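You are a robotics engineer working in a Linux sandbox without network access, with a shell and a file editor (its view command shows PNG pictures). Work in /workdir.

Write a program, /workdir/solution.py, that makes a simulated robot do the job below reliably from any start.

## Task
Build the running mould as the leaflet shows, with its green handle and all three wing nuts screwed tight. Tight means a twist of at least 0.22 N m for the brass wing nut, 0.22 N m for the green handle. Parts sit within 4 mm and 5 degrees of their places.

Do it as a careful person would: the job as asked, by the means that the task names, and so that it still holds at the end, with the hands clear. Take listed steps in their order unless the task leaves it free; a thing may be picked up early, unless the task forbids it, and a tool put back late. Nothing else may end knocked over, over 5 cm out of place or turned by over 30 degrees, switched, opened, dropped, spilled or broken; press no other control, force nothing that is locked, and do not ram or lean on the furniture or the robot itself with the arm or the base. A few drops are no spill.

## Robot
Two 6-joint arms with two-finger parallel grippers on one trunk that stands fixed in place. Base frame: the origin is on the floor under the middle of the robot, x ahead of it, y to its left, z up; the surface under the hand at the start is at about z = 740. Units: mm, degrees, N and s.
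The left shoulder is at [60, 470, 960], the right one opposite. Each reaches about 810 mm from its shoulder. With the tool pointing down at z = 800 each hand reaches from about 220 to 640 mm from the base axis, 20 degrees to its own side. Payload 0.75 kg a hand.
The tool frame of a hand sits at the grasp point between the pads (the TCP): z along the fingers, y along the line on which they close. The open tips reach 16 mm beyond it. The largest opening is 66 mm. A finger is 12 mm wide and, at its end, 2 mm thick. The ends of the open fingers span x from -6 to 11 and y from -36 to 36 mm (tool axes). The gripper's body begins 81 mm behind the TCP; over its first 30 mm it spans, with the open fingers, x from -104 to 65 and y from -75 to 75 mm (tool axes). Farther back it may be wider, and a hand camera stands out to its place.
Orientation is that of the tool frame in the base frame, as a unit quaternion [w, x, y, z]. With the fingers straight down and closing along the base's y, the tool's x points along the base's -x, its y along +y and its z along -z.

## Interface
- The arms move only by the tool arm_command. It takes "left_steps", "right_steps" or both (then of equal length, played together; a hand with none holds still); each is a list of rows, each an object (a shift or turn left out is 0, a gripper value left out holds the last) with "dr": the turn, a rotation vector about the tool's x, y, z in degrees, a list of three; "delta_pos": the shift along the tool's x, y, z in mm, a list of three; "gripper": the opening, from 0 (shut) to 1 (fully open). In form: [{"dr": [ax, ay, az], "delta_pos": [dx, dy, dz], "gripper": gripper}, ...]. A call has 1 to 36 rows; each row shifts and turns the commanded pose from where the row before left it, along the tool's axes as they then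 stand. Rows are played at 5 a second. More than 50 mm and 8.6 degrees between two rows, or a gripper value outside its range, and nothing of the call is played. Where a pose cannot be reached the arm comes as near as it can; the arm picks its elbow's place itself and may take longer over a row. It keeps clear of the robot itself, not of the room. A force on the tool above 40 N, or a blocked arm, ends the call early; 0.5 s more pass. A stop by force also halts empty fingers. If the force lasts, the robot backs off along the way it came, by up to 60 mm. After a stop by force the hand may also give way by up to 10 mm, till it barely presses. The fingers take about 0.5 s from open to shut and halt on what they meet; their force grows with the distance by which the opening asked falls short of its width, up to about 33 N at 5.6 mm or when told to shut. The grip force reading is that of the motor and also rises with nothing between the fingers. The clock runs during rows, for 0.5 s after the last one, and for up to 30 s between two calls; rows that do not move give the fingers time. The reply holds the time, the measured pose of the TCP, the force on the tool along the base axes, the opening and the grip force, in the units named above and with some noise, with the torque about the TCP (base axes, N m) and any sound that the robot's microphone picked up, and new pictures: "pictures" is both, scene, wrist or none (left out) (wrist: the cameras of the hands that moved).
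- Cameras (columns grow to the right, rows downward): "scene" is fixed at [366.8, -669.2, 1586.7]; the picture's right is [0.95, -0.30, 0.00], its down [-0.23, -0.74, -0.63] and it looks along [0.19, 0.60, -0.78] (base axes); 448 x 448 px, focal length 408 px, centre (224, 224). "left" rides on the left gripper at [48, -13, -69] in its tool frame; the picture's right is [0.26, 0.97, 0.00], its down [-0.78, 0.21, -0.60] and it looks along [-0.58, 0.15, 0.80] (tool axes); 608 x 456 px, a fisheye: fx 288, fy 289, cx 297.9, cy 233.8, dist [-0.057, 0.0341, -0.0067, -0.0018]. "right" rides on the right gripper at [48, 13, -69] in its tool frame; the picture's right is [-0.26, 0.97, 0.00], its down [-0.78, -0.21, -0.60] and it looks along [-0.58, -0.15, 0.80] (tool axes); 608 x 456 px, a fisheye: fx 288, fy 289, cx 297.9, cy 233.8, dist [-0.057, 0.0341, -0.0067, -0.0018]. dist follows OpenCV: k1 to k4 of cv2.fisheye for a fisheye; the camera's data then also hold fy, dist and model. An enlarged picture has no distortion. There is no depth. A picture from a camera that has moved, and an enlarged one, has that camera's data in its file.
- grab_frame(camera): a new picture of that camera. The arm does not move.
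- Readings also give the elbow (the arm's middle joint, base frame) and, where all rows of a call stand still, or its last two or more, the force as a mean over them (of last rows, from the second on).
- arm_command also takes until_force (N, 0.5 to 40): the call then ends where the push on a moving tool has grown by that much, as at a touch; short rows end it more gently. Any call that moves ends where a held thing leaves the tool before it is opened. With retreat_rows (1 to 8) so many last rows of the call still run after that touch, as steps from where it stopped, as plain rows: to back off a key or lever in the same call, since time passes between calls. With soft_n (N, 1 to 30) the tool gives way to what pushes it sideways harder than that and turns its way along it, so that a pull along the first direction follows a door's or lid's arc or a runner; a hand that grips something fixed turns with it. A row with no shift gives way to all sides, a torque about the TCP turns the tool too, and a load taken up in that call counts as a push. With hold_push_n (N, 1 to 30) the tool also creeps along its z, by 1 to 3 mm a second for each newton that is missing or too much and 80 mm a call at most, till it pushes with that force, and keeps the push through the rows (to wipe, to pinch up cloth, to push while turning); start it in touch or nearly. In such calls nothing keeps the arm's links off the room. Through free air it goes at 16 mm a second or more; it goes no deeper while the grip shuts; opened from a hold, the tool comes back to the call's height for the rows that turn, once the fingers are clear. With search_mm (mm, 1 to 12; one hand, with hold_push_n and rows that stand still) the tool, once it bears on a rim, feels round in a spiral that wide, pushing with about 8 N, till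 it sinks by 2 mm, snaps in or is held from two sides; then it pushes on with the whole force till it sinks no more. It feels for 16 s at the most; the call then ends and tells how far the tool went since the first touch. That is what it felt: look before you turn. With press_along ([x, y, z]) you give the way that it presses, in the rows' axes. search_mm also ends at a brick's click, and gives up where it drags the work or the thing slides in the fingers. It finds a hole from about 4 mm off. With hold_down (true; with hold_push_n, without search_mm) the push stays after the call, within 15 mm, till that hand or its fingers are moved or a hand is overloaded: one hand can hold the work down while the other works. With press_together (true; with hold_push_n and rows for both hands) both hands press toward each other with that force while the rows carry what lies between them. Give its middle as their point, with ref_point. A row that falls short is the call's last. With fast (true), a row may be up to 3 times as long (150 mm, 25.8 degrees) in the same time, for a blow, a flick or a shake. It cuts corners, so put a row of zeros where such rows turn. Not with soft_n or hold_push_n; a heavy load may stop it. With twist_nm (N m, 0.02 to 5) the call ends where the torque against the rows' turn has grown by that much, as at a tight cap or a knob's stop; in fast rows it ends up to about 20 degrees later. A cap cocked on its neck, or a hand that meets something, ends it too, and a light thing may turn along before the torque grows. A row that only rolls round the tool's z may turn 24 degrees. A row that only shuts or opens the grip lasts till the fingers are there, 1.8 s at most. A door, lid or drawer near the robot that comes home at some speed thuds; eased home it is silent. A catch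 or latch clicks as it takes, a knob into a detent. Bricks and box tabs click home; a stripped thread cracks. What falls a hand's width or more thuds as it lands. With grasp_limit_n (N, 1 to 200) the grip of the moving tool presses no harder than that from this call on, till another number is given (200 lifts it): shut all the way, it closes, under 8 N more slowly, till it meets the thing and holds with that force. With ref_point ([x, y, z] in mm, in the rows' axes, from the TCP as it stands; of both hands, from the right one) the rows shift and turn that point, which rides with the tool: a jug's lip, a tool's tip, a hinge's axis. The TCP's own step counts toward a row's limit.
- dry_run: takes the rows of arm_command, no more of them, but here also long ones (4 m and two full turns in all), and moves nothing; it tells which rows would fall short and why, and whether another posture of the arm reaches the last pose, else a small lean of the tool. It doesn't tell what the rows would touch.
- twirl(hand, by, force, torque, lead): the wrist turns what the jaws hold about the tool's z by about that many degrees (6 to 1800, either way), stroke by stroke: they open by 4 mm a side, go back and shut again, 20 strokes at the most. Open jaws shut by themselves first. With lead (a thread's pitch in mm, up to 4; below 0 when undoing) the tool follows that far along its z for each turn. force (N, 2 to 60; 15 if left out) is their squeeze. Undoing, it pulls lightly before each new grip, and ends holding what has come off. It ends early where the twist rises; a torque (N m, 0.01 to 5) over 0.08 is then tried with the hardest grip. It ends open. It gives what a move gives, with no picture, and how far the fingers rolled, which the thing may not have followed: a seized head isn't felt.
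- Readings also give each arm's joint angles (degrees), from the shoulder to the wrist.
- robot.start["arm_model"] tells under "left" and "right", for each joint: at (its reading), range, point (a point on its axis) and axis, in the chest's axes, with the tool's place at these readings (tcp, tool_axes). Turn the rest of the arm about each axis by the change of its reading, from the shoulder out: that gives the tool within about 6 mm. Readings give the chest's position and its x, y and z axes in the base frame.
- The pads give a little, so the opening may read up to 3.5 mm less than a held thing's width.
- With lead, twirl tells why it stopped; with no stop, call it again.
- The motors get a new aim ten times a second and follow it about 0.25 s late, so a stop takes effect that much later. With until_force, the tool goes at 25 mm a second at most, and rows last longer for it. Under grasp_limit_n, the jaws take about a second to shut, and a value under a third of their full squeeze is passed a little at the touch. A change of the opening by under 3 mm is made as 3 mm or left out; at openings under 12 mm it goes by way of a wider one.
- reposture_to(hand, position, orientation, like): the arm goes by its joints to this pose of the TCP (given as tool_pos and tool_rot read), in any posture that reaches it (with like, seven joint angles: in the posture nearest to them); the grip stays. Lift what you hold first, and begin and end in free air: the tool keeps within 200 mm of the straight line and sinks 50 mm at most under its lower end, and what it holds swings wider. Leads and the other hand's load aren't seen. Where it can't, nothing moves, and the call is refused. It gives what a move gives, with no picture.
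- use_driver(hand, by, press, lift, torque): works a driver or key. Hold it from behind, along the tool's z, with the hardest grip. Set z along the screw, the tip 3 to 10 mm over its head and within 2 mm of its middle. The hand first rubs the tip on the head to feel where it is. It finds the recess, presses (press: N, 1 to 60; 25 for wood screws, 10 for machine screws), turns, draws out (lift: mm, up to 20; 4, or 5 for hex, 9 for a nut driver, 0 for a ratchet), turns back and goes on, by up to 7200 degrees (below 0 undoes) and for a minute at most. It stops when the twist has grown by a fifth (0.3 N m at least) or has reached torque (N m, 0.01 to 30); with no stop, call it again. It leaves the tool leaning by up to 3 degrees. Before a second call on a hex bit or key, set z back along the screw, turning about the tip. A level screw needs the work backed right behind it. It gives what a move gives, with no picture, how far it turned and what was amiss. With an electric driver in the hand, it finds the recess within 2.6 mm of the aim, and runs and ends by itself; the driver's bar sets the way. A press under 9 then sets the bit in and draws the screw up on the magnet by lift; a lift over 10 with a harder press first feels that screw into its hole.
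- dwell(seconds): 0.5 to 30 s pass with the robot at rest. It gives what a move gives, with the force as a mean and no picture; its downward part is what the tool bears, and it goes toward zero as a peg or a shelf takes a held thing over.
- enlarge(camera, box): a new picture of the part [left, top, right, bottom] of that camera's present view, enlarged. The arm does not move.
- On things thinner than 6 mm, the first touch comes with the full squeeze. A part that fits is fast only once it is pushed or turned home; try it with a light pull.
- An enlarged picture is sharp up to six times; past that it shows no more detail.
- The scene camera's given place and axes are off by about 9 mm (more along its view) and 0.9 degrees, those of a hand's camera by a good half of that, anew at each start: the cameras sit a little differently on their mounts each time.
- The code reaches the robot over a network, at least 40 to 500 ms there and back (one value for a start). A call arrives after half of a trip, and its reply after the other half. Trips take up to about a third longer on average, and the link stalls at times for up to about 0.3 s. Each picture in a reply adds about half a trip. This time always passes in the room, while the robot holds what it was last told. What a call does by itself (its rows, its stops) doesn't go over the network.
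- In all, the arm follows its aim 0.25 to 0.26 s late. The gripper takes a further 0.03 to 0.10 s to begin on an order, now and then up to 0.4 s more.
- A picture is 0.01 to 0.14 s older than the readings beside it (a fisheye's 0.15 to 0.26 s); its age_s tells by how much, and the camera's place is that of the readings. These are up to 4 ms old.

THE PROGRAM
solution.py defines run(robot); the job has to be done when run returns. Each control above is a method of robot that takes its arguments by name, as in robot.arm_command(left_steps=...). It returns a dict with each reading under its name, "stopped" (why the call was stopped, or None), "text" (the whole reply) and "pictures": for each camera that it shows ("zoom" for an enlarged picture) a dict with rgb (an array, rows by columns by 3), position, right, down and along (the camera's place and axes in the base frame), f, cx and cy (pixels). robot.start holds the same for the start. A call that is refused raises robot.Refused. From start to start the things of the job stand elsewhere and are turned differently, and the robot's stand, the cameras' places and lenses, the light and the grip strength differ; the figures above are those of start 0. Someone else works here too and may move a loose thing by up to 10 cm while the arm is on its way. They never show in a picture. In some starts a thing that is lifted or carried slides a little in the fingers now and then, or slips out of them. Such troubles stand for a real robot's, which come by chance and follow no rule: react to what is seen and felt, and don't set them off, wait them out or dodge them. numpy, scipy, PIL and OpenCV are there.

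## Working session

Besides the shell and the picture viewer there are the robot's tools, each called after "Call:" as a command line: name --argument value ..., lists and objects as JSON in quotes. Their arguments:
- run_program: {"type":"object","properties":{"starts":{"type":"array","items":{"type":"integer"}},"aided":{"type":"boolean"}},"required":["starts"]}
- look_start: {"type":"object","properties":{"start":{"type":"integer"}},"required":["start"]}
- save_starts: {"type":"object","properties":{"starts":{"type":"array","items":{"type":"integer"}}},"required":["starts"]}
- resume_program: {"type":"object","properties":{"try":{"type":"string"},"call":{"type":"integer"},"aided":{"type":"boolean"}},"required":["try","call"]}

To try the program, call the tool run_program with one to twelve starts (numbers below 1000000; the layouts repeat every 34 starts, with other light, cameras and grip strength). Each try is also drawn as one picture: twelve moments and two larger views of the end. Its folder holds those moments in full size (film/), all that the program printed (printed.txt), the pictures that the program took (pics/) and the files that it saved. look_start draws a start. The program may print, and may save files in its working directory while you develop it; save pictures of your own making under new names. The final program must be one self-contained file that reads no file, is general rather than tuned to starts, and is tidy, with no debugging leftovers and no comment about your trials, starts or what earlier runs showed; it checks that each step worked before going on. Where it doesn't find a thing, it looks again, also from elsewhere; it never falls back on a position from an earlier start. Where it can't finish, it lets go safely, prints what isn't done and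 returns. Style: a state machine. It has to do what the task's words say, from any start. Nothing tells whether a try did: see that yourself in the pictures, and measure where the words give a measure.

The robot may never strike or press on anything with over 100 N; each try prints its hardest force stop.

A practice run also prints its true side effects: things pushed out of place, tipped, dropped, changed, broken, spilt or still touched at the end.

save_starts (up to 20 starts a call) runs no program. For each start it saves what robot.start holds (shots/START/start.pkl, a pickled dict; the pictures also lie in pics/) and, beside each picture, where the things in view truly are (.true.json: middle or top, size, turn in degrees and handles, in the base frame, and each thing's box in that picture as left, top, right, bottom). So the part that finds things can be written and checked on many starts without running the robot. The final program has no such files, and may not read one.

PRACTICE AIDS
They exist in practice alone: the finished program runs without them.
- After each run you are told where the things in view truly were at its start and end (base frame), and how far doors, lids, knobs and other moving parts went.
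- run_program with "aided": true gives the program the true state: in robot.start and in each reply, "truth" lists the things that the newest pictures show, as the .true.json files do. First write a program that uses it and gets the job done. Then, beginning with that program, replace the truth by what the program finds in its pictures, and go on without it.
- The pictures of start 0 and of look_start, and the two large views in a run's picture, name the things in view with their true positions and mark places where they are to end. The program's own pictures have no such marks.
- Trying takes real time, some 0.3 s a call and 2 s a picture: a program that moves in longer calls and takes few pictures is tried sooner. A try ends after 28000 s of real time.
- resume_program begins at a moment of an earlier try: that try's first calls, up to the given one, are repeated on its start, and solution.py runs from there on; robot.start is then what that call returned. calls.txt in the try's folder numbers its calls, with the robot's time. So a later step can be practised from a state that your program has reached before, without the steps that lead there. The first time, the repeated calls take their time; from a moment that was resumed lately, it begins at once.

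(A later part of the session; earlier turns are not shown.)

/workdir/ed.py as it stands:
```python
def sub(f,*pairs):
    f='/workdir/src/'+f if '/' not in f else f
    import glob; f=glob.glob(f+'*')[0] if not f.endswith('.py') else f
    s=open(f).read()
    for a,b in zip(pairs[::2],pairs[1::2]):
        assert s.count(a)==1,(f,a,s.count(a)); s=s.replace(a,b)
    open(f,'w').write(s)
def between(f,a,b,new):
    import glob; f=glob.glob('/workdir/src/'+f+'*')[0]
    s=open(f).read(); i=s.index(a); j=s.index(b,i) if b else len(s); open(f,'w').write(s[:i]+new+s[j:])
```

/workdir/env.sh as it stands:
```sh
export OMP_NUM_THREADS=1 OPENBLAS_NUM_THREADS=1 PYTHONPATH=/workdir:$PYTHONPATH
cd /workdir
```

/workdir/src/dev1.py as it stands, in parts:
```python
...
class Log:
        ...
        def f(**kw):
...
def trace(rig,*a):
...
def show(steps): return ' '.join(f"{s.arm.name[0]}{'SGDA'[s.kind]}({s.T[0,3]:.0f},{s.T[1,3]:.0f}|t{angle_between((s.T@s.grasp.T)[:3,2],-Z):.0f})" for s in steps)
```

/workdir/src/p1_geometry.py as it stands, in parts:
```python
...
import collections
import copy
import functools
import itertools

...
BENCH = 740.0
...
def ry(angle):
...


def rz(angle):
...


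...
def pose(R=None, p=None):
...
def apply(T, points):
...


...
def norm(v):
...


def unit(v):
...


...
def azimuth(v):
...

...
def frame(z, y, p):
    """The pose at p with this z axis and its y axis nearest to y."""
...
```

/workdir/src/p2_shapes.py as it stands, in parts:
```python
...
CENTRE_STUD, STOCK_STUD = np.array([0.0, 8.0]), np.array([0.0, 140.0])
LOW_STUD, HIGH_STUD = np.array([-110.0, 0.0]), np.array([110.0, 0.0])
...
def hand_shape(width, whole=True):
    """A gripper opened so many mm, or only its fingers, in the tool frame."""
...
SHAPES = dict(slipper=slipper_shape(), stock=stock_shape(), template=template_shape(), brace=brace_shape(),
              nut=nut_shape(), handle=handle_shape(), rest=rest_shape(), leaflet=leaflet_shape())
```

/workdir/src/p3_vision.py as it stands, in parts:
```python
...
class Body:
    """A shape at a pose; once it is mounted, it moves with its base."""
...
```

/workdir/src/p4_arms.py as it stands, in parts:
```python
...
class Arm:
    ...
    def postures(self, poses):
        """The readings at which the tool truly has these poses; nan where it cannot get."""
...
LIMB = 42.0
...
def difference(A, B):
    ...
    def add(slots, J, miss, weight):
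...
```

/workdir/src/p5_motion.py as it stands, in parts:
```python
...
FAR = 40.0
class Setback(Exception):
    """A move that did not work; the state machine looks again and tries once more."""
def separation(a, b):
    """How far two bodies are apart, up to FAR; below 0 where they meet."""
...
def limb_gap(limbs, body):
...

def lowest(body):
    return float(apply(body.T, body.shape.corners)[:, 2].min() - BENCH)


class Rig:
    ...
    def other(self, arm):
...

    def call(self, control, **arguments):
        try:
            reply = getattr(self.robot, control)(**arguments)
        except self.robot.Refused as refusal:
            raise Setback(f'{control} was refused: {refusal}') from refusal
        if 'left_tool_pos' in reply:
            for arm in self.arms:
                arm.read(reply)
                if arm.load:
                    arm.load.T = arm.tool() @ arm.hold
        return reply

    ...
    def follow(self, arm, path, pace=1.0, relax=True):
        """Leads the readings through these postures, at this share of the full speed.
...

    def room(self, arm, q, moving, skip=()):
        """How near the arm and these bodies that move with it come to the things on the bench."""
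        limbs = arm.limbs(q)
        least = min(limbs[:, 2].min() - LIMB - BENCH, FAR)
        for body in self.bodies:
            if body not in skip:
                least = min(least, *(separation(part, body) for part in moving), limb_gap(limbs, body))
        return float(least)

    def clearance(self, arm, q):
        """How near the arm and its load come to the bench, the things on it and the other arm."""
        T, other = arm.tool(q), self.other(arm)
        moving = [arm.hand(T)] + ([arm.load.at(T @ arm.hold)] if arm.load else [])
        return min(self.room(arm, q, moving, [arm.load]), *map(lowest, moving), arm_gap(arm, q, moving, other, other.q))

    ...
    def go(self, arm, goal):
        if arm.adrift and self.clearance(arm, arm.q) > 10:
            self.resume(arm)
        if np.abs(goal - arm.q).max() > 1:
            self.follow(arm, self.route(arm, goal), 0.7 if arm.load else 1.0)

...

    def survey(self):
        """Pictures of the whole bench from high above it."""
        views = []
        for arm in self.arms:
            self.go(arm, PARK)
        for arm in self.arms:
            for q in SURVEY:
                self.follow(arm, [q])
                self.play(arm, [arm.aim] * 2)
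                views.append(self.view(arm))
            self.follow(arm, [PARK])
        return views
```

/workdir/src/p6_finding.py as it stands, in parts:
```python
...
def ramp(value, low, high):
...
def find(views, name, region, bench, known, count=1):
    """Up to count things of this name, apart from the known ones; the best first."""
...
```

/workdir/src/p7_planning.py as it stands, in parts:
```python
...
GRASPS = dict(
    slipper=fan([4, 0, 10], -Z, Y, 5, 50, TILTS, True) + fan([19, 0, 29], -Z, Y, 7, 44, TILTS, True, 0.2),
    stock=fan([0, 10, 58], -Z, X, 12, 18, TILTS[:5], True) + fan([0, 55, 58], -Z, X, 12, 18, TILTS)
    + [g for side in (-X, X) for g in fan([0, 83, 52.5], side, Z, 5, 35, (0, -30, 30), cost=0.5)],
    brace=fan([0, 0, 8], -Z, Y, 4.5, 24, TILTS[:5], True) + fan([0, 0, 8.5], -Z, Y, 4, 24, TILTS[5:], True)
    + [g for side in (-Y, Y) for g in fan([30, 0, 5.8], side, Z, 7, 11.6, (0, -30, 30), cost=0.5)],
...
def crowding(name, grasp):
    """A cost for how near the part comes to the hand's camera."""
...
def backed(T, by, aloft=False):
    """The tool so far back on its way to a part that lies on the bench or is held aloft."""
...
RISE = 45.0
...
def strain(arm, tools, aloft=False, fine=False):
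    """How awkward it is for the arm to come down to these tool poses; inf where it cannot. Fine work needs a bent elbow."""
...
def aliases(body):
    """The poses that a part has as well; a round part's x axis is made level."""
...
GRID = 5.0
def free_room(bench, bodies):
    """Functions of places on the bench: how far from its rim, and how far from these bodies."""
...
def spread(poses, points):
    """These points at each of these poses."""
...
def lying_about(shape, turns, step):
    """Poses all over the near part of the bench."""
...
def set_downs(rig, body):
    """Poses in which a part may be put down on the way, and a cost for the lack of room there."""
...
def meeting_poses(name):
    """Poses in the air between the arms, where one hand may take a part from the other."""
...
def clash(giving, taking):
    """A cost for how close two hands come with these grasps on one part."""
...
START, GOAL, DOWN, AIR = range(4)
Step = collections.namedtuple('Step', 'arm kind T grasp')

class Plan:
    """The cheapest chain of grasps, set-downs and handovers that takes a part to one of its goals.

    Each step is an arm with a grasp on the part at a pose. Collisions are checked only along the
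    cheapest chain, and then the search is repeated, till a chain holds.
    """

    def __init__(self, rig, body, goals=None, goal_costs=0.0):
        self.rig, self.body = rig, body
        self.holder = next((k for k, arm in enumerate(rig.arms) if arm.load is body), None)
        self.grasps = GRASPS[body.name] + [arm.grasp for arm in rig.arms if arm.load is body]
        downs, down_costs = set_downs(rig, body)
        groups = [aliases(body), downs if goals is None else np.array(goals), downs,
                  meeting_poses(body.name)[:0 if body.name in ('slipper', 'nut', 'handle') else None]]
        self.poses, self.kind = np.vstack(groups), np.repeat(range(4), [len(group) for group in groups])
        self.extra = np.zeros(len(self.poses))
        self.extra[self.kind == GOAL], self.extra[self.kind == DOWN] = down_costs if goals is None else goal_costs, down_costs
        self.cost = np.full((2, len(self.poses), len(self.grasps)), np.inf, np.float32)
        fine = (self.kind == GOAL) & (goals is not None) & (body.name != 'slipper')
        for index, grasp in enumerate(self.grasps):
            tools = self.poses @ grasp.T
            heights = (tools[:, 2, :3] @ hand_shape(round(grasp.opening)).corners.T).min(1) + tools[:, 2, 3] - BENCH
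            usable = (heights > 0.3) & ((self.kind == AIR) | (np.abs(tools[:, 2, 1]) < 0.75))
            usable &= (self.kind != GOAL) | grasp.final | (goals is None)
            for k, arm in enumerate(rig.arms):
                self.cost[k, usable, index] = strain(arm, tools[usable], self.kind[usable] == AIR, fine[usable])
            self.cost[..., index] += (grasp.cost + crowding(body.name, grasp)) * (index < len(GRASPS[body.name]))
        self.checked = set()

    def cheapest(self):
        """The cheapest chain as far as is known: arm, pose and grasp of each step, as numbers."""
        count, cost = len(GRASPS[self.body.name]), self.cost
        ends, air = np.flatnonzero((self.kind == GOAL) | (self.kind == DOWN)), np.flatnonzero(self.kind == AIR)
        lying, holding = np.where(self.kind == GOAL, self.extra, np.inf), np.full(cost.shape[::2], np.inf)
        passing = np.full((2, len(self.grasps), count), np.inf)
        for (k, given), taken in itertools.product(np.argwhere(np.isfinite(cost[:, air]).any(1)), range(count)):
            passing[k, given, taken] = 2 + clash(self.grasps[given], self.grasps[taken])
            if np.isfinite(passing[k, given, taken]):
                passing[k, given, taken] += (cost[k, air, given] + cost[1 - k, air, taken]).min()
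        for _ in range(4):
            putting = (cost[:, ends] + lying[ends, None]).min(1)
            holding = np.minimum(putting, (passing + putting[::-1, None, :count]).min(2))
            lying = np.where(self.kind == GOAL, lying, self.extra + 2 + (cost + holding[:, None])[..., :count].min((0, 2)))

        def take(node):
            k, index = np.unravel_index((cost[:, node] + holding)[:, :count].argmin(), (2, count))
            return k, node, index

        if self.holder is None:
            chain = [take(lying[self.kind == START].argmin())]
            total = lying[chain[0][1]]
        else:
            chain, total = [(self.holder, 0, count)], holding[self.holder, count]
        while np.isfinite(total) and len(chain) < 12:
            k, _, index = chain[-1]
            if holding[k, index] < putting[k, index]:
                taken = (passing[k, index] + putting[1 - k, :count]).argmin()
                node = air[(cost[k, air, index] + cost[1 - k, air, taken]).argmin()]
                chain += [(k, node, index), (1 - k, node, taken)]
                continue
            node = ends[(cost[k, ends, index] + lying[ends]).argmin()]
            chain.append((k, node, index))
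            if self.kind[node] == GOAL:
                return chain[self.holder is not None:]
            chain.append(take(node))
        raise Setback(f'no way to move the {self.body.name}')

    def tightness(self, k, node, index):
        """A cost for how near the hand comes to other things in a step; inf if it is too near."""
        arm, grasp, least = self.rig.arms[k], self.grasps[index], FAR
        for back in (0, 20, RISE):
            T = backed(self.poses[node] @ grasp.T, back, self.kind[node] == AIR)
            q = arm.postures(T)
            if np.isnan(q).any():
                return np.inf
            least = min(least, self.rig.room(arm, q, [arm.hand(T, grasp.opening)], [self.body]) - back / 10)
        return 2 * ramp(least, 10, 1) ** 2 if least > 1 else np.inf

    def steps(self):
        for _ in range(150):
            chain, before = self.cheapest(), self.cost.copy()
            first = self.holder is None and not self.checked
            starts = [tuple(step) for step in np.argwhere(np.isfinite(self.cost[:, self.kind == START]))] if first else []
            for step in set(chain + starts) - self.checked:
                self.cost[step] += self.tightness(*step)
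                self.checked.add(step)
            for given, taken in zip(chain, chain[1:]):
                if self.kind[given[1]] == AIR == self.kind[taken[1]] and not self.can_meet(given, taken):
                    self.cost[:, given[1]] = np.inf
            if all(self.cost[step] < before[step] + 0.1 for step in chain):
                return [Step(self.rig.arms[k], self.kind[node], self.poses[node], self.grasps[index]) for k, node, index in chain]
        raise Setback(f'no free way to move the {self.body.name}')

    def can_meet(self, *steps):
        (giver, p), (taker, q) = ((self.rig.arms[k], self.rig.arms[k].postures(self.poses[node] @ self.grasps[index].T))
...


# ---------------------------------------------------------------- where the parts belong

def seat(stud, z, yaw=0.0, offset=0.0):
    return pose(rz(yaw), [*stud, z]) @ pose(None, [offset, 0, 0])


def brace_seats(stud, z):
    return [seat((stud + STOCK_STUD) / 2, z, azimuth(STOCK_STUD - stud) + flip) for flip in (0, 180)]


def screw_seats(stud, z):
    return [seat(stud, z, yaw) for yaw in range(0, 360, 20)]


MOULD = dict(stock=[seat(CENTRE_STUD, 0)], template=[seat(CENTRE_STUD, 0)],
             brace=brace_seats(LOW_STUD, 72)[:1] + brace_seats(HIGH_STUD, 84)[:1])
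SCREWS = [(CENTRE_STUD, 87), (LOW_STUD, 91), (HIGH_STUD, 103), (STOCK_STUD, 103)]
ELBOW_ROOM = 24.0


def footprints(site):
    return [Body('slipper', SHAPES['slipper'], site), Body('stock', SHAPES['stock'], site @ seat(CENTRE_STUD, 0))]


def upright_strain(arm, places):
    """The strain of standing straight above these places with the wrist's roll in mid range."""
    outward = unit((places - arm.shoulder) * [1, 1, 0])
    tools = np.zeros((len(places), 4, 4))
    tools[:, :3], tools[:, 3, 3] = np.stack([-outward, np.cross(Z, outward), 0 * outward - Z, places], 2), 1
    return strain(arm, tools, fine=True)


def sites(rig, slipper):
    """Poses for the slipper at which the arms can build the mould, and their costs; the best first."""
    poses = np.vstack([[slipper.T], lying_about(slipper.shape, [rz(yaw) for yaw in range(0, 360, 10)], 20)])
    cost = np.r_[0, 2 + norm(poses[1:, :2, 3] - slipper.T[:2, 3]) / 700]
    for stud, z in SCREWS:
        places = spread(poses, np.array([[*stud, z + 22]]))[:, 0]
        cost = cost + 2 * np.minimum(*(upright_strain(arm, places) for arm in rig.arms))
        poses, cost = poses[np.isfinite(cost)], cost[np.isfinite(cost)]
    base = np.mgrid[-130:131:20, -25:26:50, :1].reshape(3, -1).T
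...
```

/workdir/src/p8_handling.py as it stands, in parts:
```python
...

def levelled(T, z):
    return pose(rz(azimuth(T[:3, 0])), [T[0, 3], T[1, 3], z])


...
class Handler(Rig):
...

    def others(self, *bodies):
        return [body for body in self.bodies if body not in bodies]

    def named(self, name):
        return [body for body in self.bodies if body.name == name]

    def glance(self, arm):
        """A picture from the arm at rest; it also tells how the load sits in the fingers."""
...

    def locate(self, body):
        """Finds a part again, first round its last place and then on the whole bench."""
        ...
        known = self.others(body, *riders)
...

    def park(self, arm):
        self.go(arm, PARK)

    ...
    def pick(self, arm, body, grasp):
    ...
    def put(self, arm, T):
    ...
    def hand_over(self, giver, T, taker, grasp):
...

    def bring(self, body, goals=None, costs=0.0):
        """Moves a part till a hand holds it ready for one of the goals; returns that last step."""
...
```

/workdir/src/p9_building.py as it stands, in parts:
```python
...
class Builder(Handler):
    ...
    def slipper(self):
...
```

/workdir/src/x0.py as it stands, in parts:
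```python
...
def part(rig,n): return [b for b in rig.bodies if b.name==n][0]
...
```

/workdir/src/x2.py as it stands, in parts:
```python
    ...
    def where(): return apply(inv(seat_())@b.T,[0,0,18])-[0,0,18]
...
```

View /workdir/tmp/a.png

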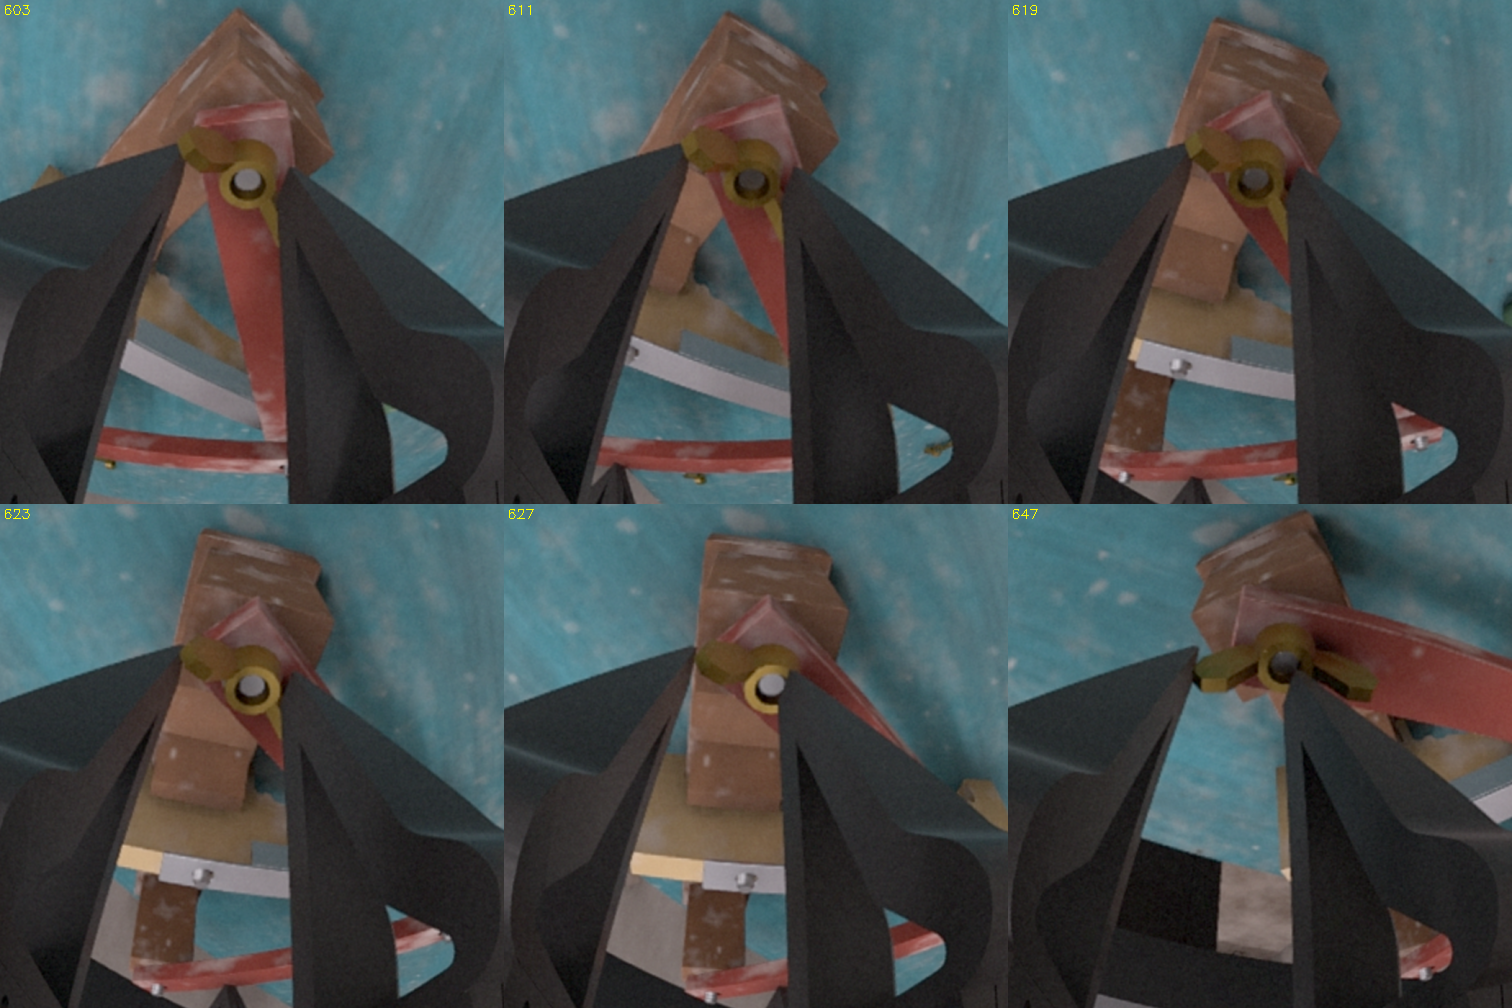

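```bash
. /workdir/env.sh
python - <<'E'
from ed import *
sub('p1',"import copy\n","import copy\nimport enum\n")
sub('p5',"""    def room(self, arm, q, moving, skip=()):
        \"\"\"How near the arm and these bodies that move with it come to the things on the bench.\"\"\"
        limbs = arm.limbs(q)
        least = min(limbs[:, 2].min() - LIMB - BENCH, FAR)
        for body in self.bodies:
            if body not in skip:
                least = min(least, *(separation(part, body) for part in moving), limb_gap(limbs, body))
        return float(least)

""","","""def lowest(body):""","""def room(arm, q, moving, bodies):
    \"\"\"How near an arm and the bodies that move with it come to these bodies on the bench.\"\"\"
    limbs = arm.limbs(q)
    least = min(limbs[:, 2].min() - LIMB - BENCH, FAR)
    for body in bodies:
        least = min(least, *(separation(part, body) for part in moving), limb_gap(limbs, body))
    return float(least)


def lowest(body):""","self.room(arm, q, moving, [arm.load])","room(arm, q, moving, self.others(arm.load))",
"""    def call(self, control""","""    def others(self, *bodies):
        return [body for body in self.bodies if body not in bodies]

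    def named(self, name):
        return [body for body in self.bodies if body.name == name]

    def call(self, control""",
"if np.abs(goal - arm.q).max() > 1:","if np.abs(goal - arm.q).max() > 1.5:",
"""    def survey(self):
        \"\"\"Pictures of the whole bench from high above it.\"\"\"
""","""    def survey(self, vary=0.0):
        \"\"\"Pictures of the whole bench from high above it, in postures varied by so many degrees.\"\"\"
""","""                self.follow(arm, [q])
                self.play""","""                self.follow(arm, [q + vary * self.random.uniform(-1, 1, 6) * [0.5, 0, 0, 1, 1, 2]])
                self.play""")
sub('p8',"""    def others(self, *bodies):
        return [body for body in self.bodies if body not in bodies]

    def named(self, name):
        return [body for body in self.bodies if body.name == name]

""","")
between('p7','class Plan:','    def can_meet','''class Plan:
    """The cheapest chain of grasps, set-downs and handovers that takes a part to one of its goals.

    Each step is an arm with a grasp on the part at a pose. Collisions are checked only along the
    cheapest chain, and then the search is repeated, till a chain holds. Ghosts are what will stand
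    on the bench when the part is needed. A plan that puts the part aside is carried out before
    they stand there, and ends at its first set-down.
    """

    def __init__(self, rig, body, goals, goal_costs=0.0, ghosts=(), aside=False):
        self.rig, self.body, self.ghosts, self.aside = rig, body, ghosts, aside
        self.holder = next((k for k, arm in enumerate(rig.arms) if arm.load is body), None)
        self.grasps = GRASPS[body.name] + [arm.grasp for arm in rig.arms if arm.load is body]
        downs, down_costs = set_downs(rig, body)
        groups = [aliases(body), np.array(goals), downs,
                  meeting_poses(body.name)[:0 if body.name in ('slipper', 'nut', 'handle') else None]]
        self.poses, self.kind = np.vstack(groups), np.repeat(range(4), [len(group) for group in groups])
        self.extra = np.zeros(len(self.poses))
        self.extra[self.kind == GOAL], self.extra[self.kind == DOWN] = goal_costs, down_costs
        self.cost = np.full((2, len(self.poses), len(self.grasps)), np.inf, np.float32)
        fine = (self.kind == GOAL) & (body.name != 'slipper')
        for index, grasp in enumerate(self.grasps):
            tools = self.poses @ grasp.T
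            heights = (tools[:, 2, :3] @ hand_shape(round(grasp.opening)).corners.T).min(1) + tools[:, 2, 3] - BENCH
            usable = (heights > 0.3) & ((self.kind == AIR) | (np.abs(tools[:, 2, 1]) < 0.75))
            usable &= (self.kind != GOAL) | grasp.final
            for k, arm in enumerate(rig.arms):
                self.cost[k, usable, index] = strain(arm, tools[usable], self.kind[usable] == AIR, fine[usable])
            self.cost[..., index] += (grasp.cost + crowding(body.name, grasp)) * (index < len(GRASPS[body.name]))
        self.checked = set()
        self.total, self.steps = self.search()

    def cheapest(self):
        """The cheapest chain as far as is known: its cost, and the arm, pose and grasp of each step, as numbers."""
        count, cost = len(GRASPS[self.body.name]), self.cost
        ends, air = np.flatnonzero((self.kind == GOAL) | (self.kind == DOWN)), np.flatnonzero(self.kind == AIR)
        passing = np.full((2, len(self.grasps), count), np.inf)
        for (k, given), taken in itertools.product(np.argwhere(np.isfinite(cost[:, air]).any(1)), range(count)):
            passing[k, given, taken] = 2 + clash(self.grasps[given], self.grasps[taken])
            if np.isfinite(passing[k, given, taken]):
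                passing[k, given, taken] += (cost[k, air, given] + cost[1 - k, air, taken]).min()
        lying = np.where(self.kind == GOAL, self.extra, np.inf)
        for last in [False] * 3 + [True]:
            if last and self.aside:
                lying = np.where(self.kind == DOWN, np.minimum(lying, self.extra + 20), np.inf)
            putting = (cost[:, ends] + lying[ends, None]).min(1)
            holding = np.minimum(putting, (passing + putting[::-1, None, :count]).min(2))
            taking = self.extra + 2 + (cost + holding[:, None])[..., :count].min((0, 2))
            lying = np.where(self.kind == START if last else self.kind != GOAL, taking, lying)

        def take(node):
            k, index = np.unravel_index((cost[:, node] + holding)[:, :count].argmin(), (2, count))
            return k, node, index

        if self.holder is None:
            chain = [take(lying[self.kind == START].argmin())]
            total = lying[chain[0][1]]
        else:
            chain, total = [(self.holder, 0, count)], holding[self.holder, count]
        while np.isfinite(total) and len(chain) < 12:
            k, _, index = chain[-1]
            if holding[k, index] < putting[k, index]:
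                taken = (passing[k, index] + putting[1 - k, :count]).argmin()
                node = air[(cost[k, air, index] + cost[1 - k, air, taken]).argmin()]
                chain += [(k, node, index), (1 - k, node, taken)]
                continue
            node = ends[(cost[k, ends, index] + lying[ends]).argmin()]
            chain.append((k, node, index))
            if self.kind[node] == GOAL or self.aside:
                return total, chain[self.holder is not None:]
            chain.append(take(node))
        return np.inf, []

    def tightness(self, k, node, index):
        """A cost for how near the hand comes to other things in a step; inf if it is too near."""
        arm, grasp, kind, least = self.rig.arms[k], self.grasps[index], self.kind[node], FAR
        if self.ghosts and kind == GOAL:
            return 0.0
        for back in (0, 20, RISE):
            T = backed(self.poses[node] @ grasp.T, back, kind == AIR)
            q, hand = arm.postures(T), [arm.hand(T, grasp.opening)]
            if np.isnan(q).any():
                return np.inf
            least = min(least, room(arm, q, hand, self.rig.others(self.body)) - back / 10)
            if self.ghosts and (kind == DOWN or not self.aside):
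                least = min(least, room(arm, q, hand, self.ghosts) - 18)
        return 2 * ramp(least, 10, 1) ** 2 if least > 1 else np.inf

    def search(self):
        """The cost and the steps of the cheapest chain that holds; no steps if there is none."""
        for _ in range(150):
            (total, chain), before = self.cheapest(), self.cost.copy()
            first = self.holder is None and not self.checked
            starts = [tuple(step) for step in np.argwhere(np.isfinite(self.cost[:, self.kind == START]))] if first else []
            for step in set(chain + starts) - self.checked:
                self.cost[step] += self.tightness(*step)
                self.checked.add(step)
            for given, taken in zip(chain, chain[1:]):
                if self.kind[given[1]] == AIR == self.kind[taken[1]] and not self.can_meet(given, taken):
                    self.cost[:, given[1]] = np.inf
            if all(self.cost[step] < before[step] + 0.1 for step in chain):
                return total, [Step(self.rig.arms[k], self.kind[node], self.poses[node], self.grasps[index]) for k, node, index in chain]
        return np.inf, []

''')
between('p7','# ---------------------------------------------------------------- where the parts belong',None,'''# ---------------------------------------------------------------- where the parts belong

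State = enum.Enum('State', 'SURVEY PREPARE SLIPPER STOCK TEMPLATE HANDLE LOW_BRACE HIGH_BRACE LOW_NUT HIGH_NUT STOCK_NUT '
                           'CHECK RECOVER GIVE_UP DONE')
Place = collections.namedtuple('Place', 'part stud seats')
Stud = collections.namedtuple('Stud', 'part top')
STUDS = dict(centre=Stud('slipper', [*CENTRE_STUD, 78.9]), low=Stud('slipper', [*LOW_STUD, 90.8]),
             high=Stud('slipper', [*HIGH_STUD, 102.8]), stock=Stud('stock', [*(STOCK_STUD - CENTRE_STUD), 102.7]))


def seats(spot, z, yaws=(0,)):
    return np.array([pose(rz(yaw), [*spot, z]) for yaw in yaws])


def brace_seats(post, stud, z):
    return seats((post + stud)[:2] / 2, z, azimuth(stud - post) + np.array([0, 180]))


ANY_WAY = range(0, 360, 30)
PLACES = {
    State.SLIPPER: Place('slipper', None, seats((0, 0), 0)),
    State.STOCK: Place('stock', 'centre', seats(CENTRE_STUD, 0)),
    State.TEMPLATE: Place('template', 'centre', seats(CENTRE_STUD, 0)),
    State.HANDLE: Place('handle', 'centre', seats(CENTRE_STUD, 72, ANY_WAY)),
    State.LOW_BRACE: Place('brace', 'low', brace_seats(LOW_STUD, STOCK_STUD, 71.8)),
    State.HIGH_BRACE: Place('brace', 'high', brace_seats(HIGH_STUD, STOCK_STUD, 83.8)),
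    State.LOW_NUT: Place('nut', 'low', seats(LOW_STUD, 83.6, ANY_WAY)),
    State.HIGH_NUT: Place('nut', 'high', seats(HIGH_STUD, 95.6, ANY_WAY)),
    State.STOCK_NUT: Place('nut', 'stock', seats(STOCK_STUD, 95.6, ANY_WAY))}
SCREWS = ('handle', 'nut')
ELBOW_ROOM = 24.0


def ghosts(site, before=None):
    """The mould as it will stand on a site before this step, or in the end."""
    return [Body(place.part, SHAPES[place.part], site @ place.seats[0])
            for state, place in PLACES.items() if before is None or state.value < before.value]


def prop_spots(braced):
    """Where fingertips may bear on the mould to hold it down, in the slipper's frame."""
    board = [[x, -8, 17.6] for x in (-64, 64)]
    if not braced:
        return np.array(board + [[-110, -12, 71.8], [110, -12, 83.8]])
    return np.vstack([board] + [apply(place.seats[0], [[x, 0, 11.6] for x in (-45, 0, 45)])
                                for place in PLACES.values() if place.part == 'brace'])


def reach_strain(arm, places, tilt=0.0):
    """The strain of having the tool at these places, leaning outward by so much, with its roll in mid range."""
    outward = unit((places - arm.shoulder) * [1, 1, 0])
    tools = np.zeros((len(places), 4, 4))
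    tools[:, :3], tools[:, 3, 3] = np.stack([-outward, np.cross(Z, outward), 0 * outward - Z, places], 2), 1
    return strain(arm, tools @ pose(ry(-tilt)), fine=not tilt)


def screwing_strain(worker, helper, sites, place):
    """About how awkward it is on each site for one arm to turn a screw while the other holds the mould."""
    screws, best = spread(sites, place.seats[:1, :3, 3] + (40 if place.part == 'handle' else 25) * Z)[:, 0], np.inf
    for spots in spread(sites, prop_spots(place.part == 'nut')).transpose(1, 0, 2):
        hands = spots - 70 * unit((spots - helper.shoulder) * [1, 1, 0])
        best = np.minimum(best, reach_strain(helper, spots + 12 * Z, 42) / 2 + 4 * ramp(norm((hands - screws)[:, :2]), 185, 110) ** 2)
    return 2 * reach_strain(worker, screws) + best


def sites(rig, slipper):
    """Poses for the slipper at which the arms can build the mould, and their costs; the best first."""
    poses = np.vstack([[slipper.T], lying_about(slipper.shape, [rz(yaw) for yaw in range(0, 360, 10)], 20)])
    cost = np.r_[0, 2 + norm(poses[1:, :2, 3] - slipper.T[:2, 3]) / 700]
    base = np.mgrid[-130:131:20, -25:26:50, :1].reshape(3, -1).T
    outline = np.vstack([base, np.mgrid[-9:10:18, -46:176:17, :1].reshape(3, -1).T])
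    rim, fixtures = (f(spread(poses, outline)).min(1) for f in free_room(rig.bench, [b for b in rig.bodies if b.name not in GRASPS]))
    cost = cost + np.where((rim > 10) & (fixtures > 35), 2 * ramp(rim, 35, 10) ** 2 + 3 * ramp(fixtures, 110, 35) ** 2, np.inf)
    for place in PLACES.values():
        poses, cost = poses[np.isfinite(cost)], cost[np.isfinite(cost)]
        if place.part in SCREWS:
            cost = cost + np.minimum(screwing_strain(*rig.arms, poses, place), screwing_strain(*rig.arms[::-1], poses, place))
    for body in rig.others(slipper):
        if body.name in GRASPS:
            apart = free_room(rig.bench, [body])[1](spread(poses, base if body.name == 'stock' else outline)).min(1)
            cost = cost + np.where(apart < ELBOW_ROOM + GRID, 5 if body.name == 'template' else 3, 1.5 * ramp(apart, 90, ELBOW_ROOM) ** 2)
    best = np.argsort(cost)[:min(1500, np.isfinite(cost).sum())]
    poses, cost = poses[best], cost[best]
    for name in ('stock', 'template', 'brace'):
        for place, body in zip([place for place in PLACES.values() if place.part == name], rig.named(name)):
            handed = name == 'template' and body.T[2, 2] < 0.8
            cost = cost + np.min([strain(arm, poses @ place.seats[0] @ grasp.T, fine=True) + grasp.cost + crowding(name, grasp)
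                                  + 2 * ((arm.side * body.T[1, 3] > 0) != handed)
                                  for arm in rig.arms for grasp in GRASPS[name] if grasp.final], 0)
    best = np.argsort(cost)[:min(60, np.isfinite(cost).sum())]
    return poses[best], cost[best]


''')
between('p8','    def locate(self','    def park(self','''    def search(self, body, views, region):
        """Whether these views show a part in this region; it is then taken to be there."""
        known = self.others(body, *(other for other in self.bodies if other.base is body))
        found = find(views, body.name, region, self.bench, known)
        if found:
            trace(self, 'found', body.name, found[0].score, difference(found[0].T, body.T))
            body.base, body.T = None, found[0].T
        return bool(found)

''')
between('p8','    def bring(self',None,'''    def bring(self, body, goals, costs=0.0, ghosts=(), aside=False):
        """Moves a part till a hand holds it ready for the last step of its plan; returns that step."""
        for _ in range(10):
            steps = Plan(self, body, goals, costs, ghosts, aside).steps
            trace(self, body.name, show(steps))
            if not steps:
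                raise Stuck(body)
            step = steps[0]
            if len(steps) == 1:
                return step
            if step.kind == START:
                body.T = step.T
                self.pick(step.arm, body, step.grasp)
            elif step.kind == DOWN:
                self.put(step.arm, step.T)
            else:
                self.hand_over(step.arm, step.T, steps[1].arm, steps[1].grasp)
        raise Setback(f'the {body.name} does not get to its place')


''')
sub('p8','''def levelled(T, z):''','''class Stuck(Setback):
    """No hand can get at a part."""

    def __init__(self, body):
        super().__init__(f'there is no free way to move the {body.name}')
        self.body = body


def levelled(T, z):''')
E
grep -n "self.room\|rig.room" src/p*.py
```

```text
src/p9_building.py:182:                room = np.nan if np.isnan(q).any() else min(self.room(arm, q, [hand]), lowest(hand))
```

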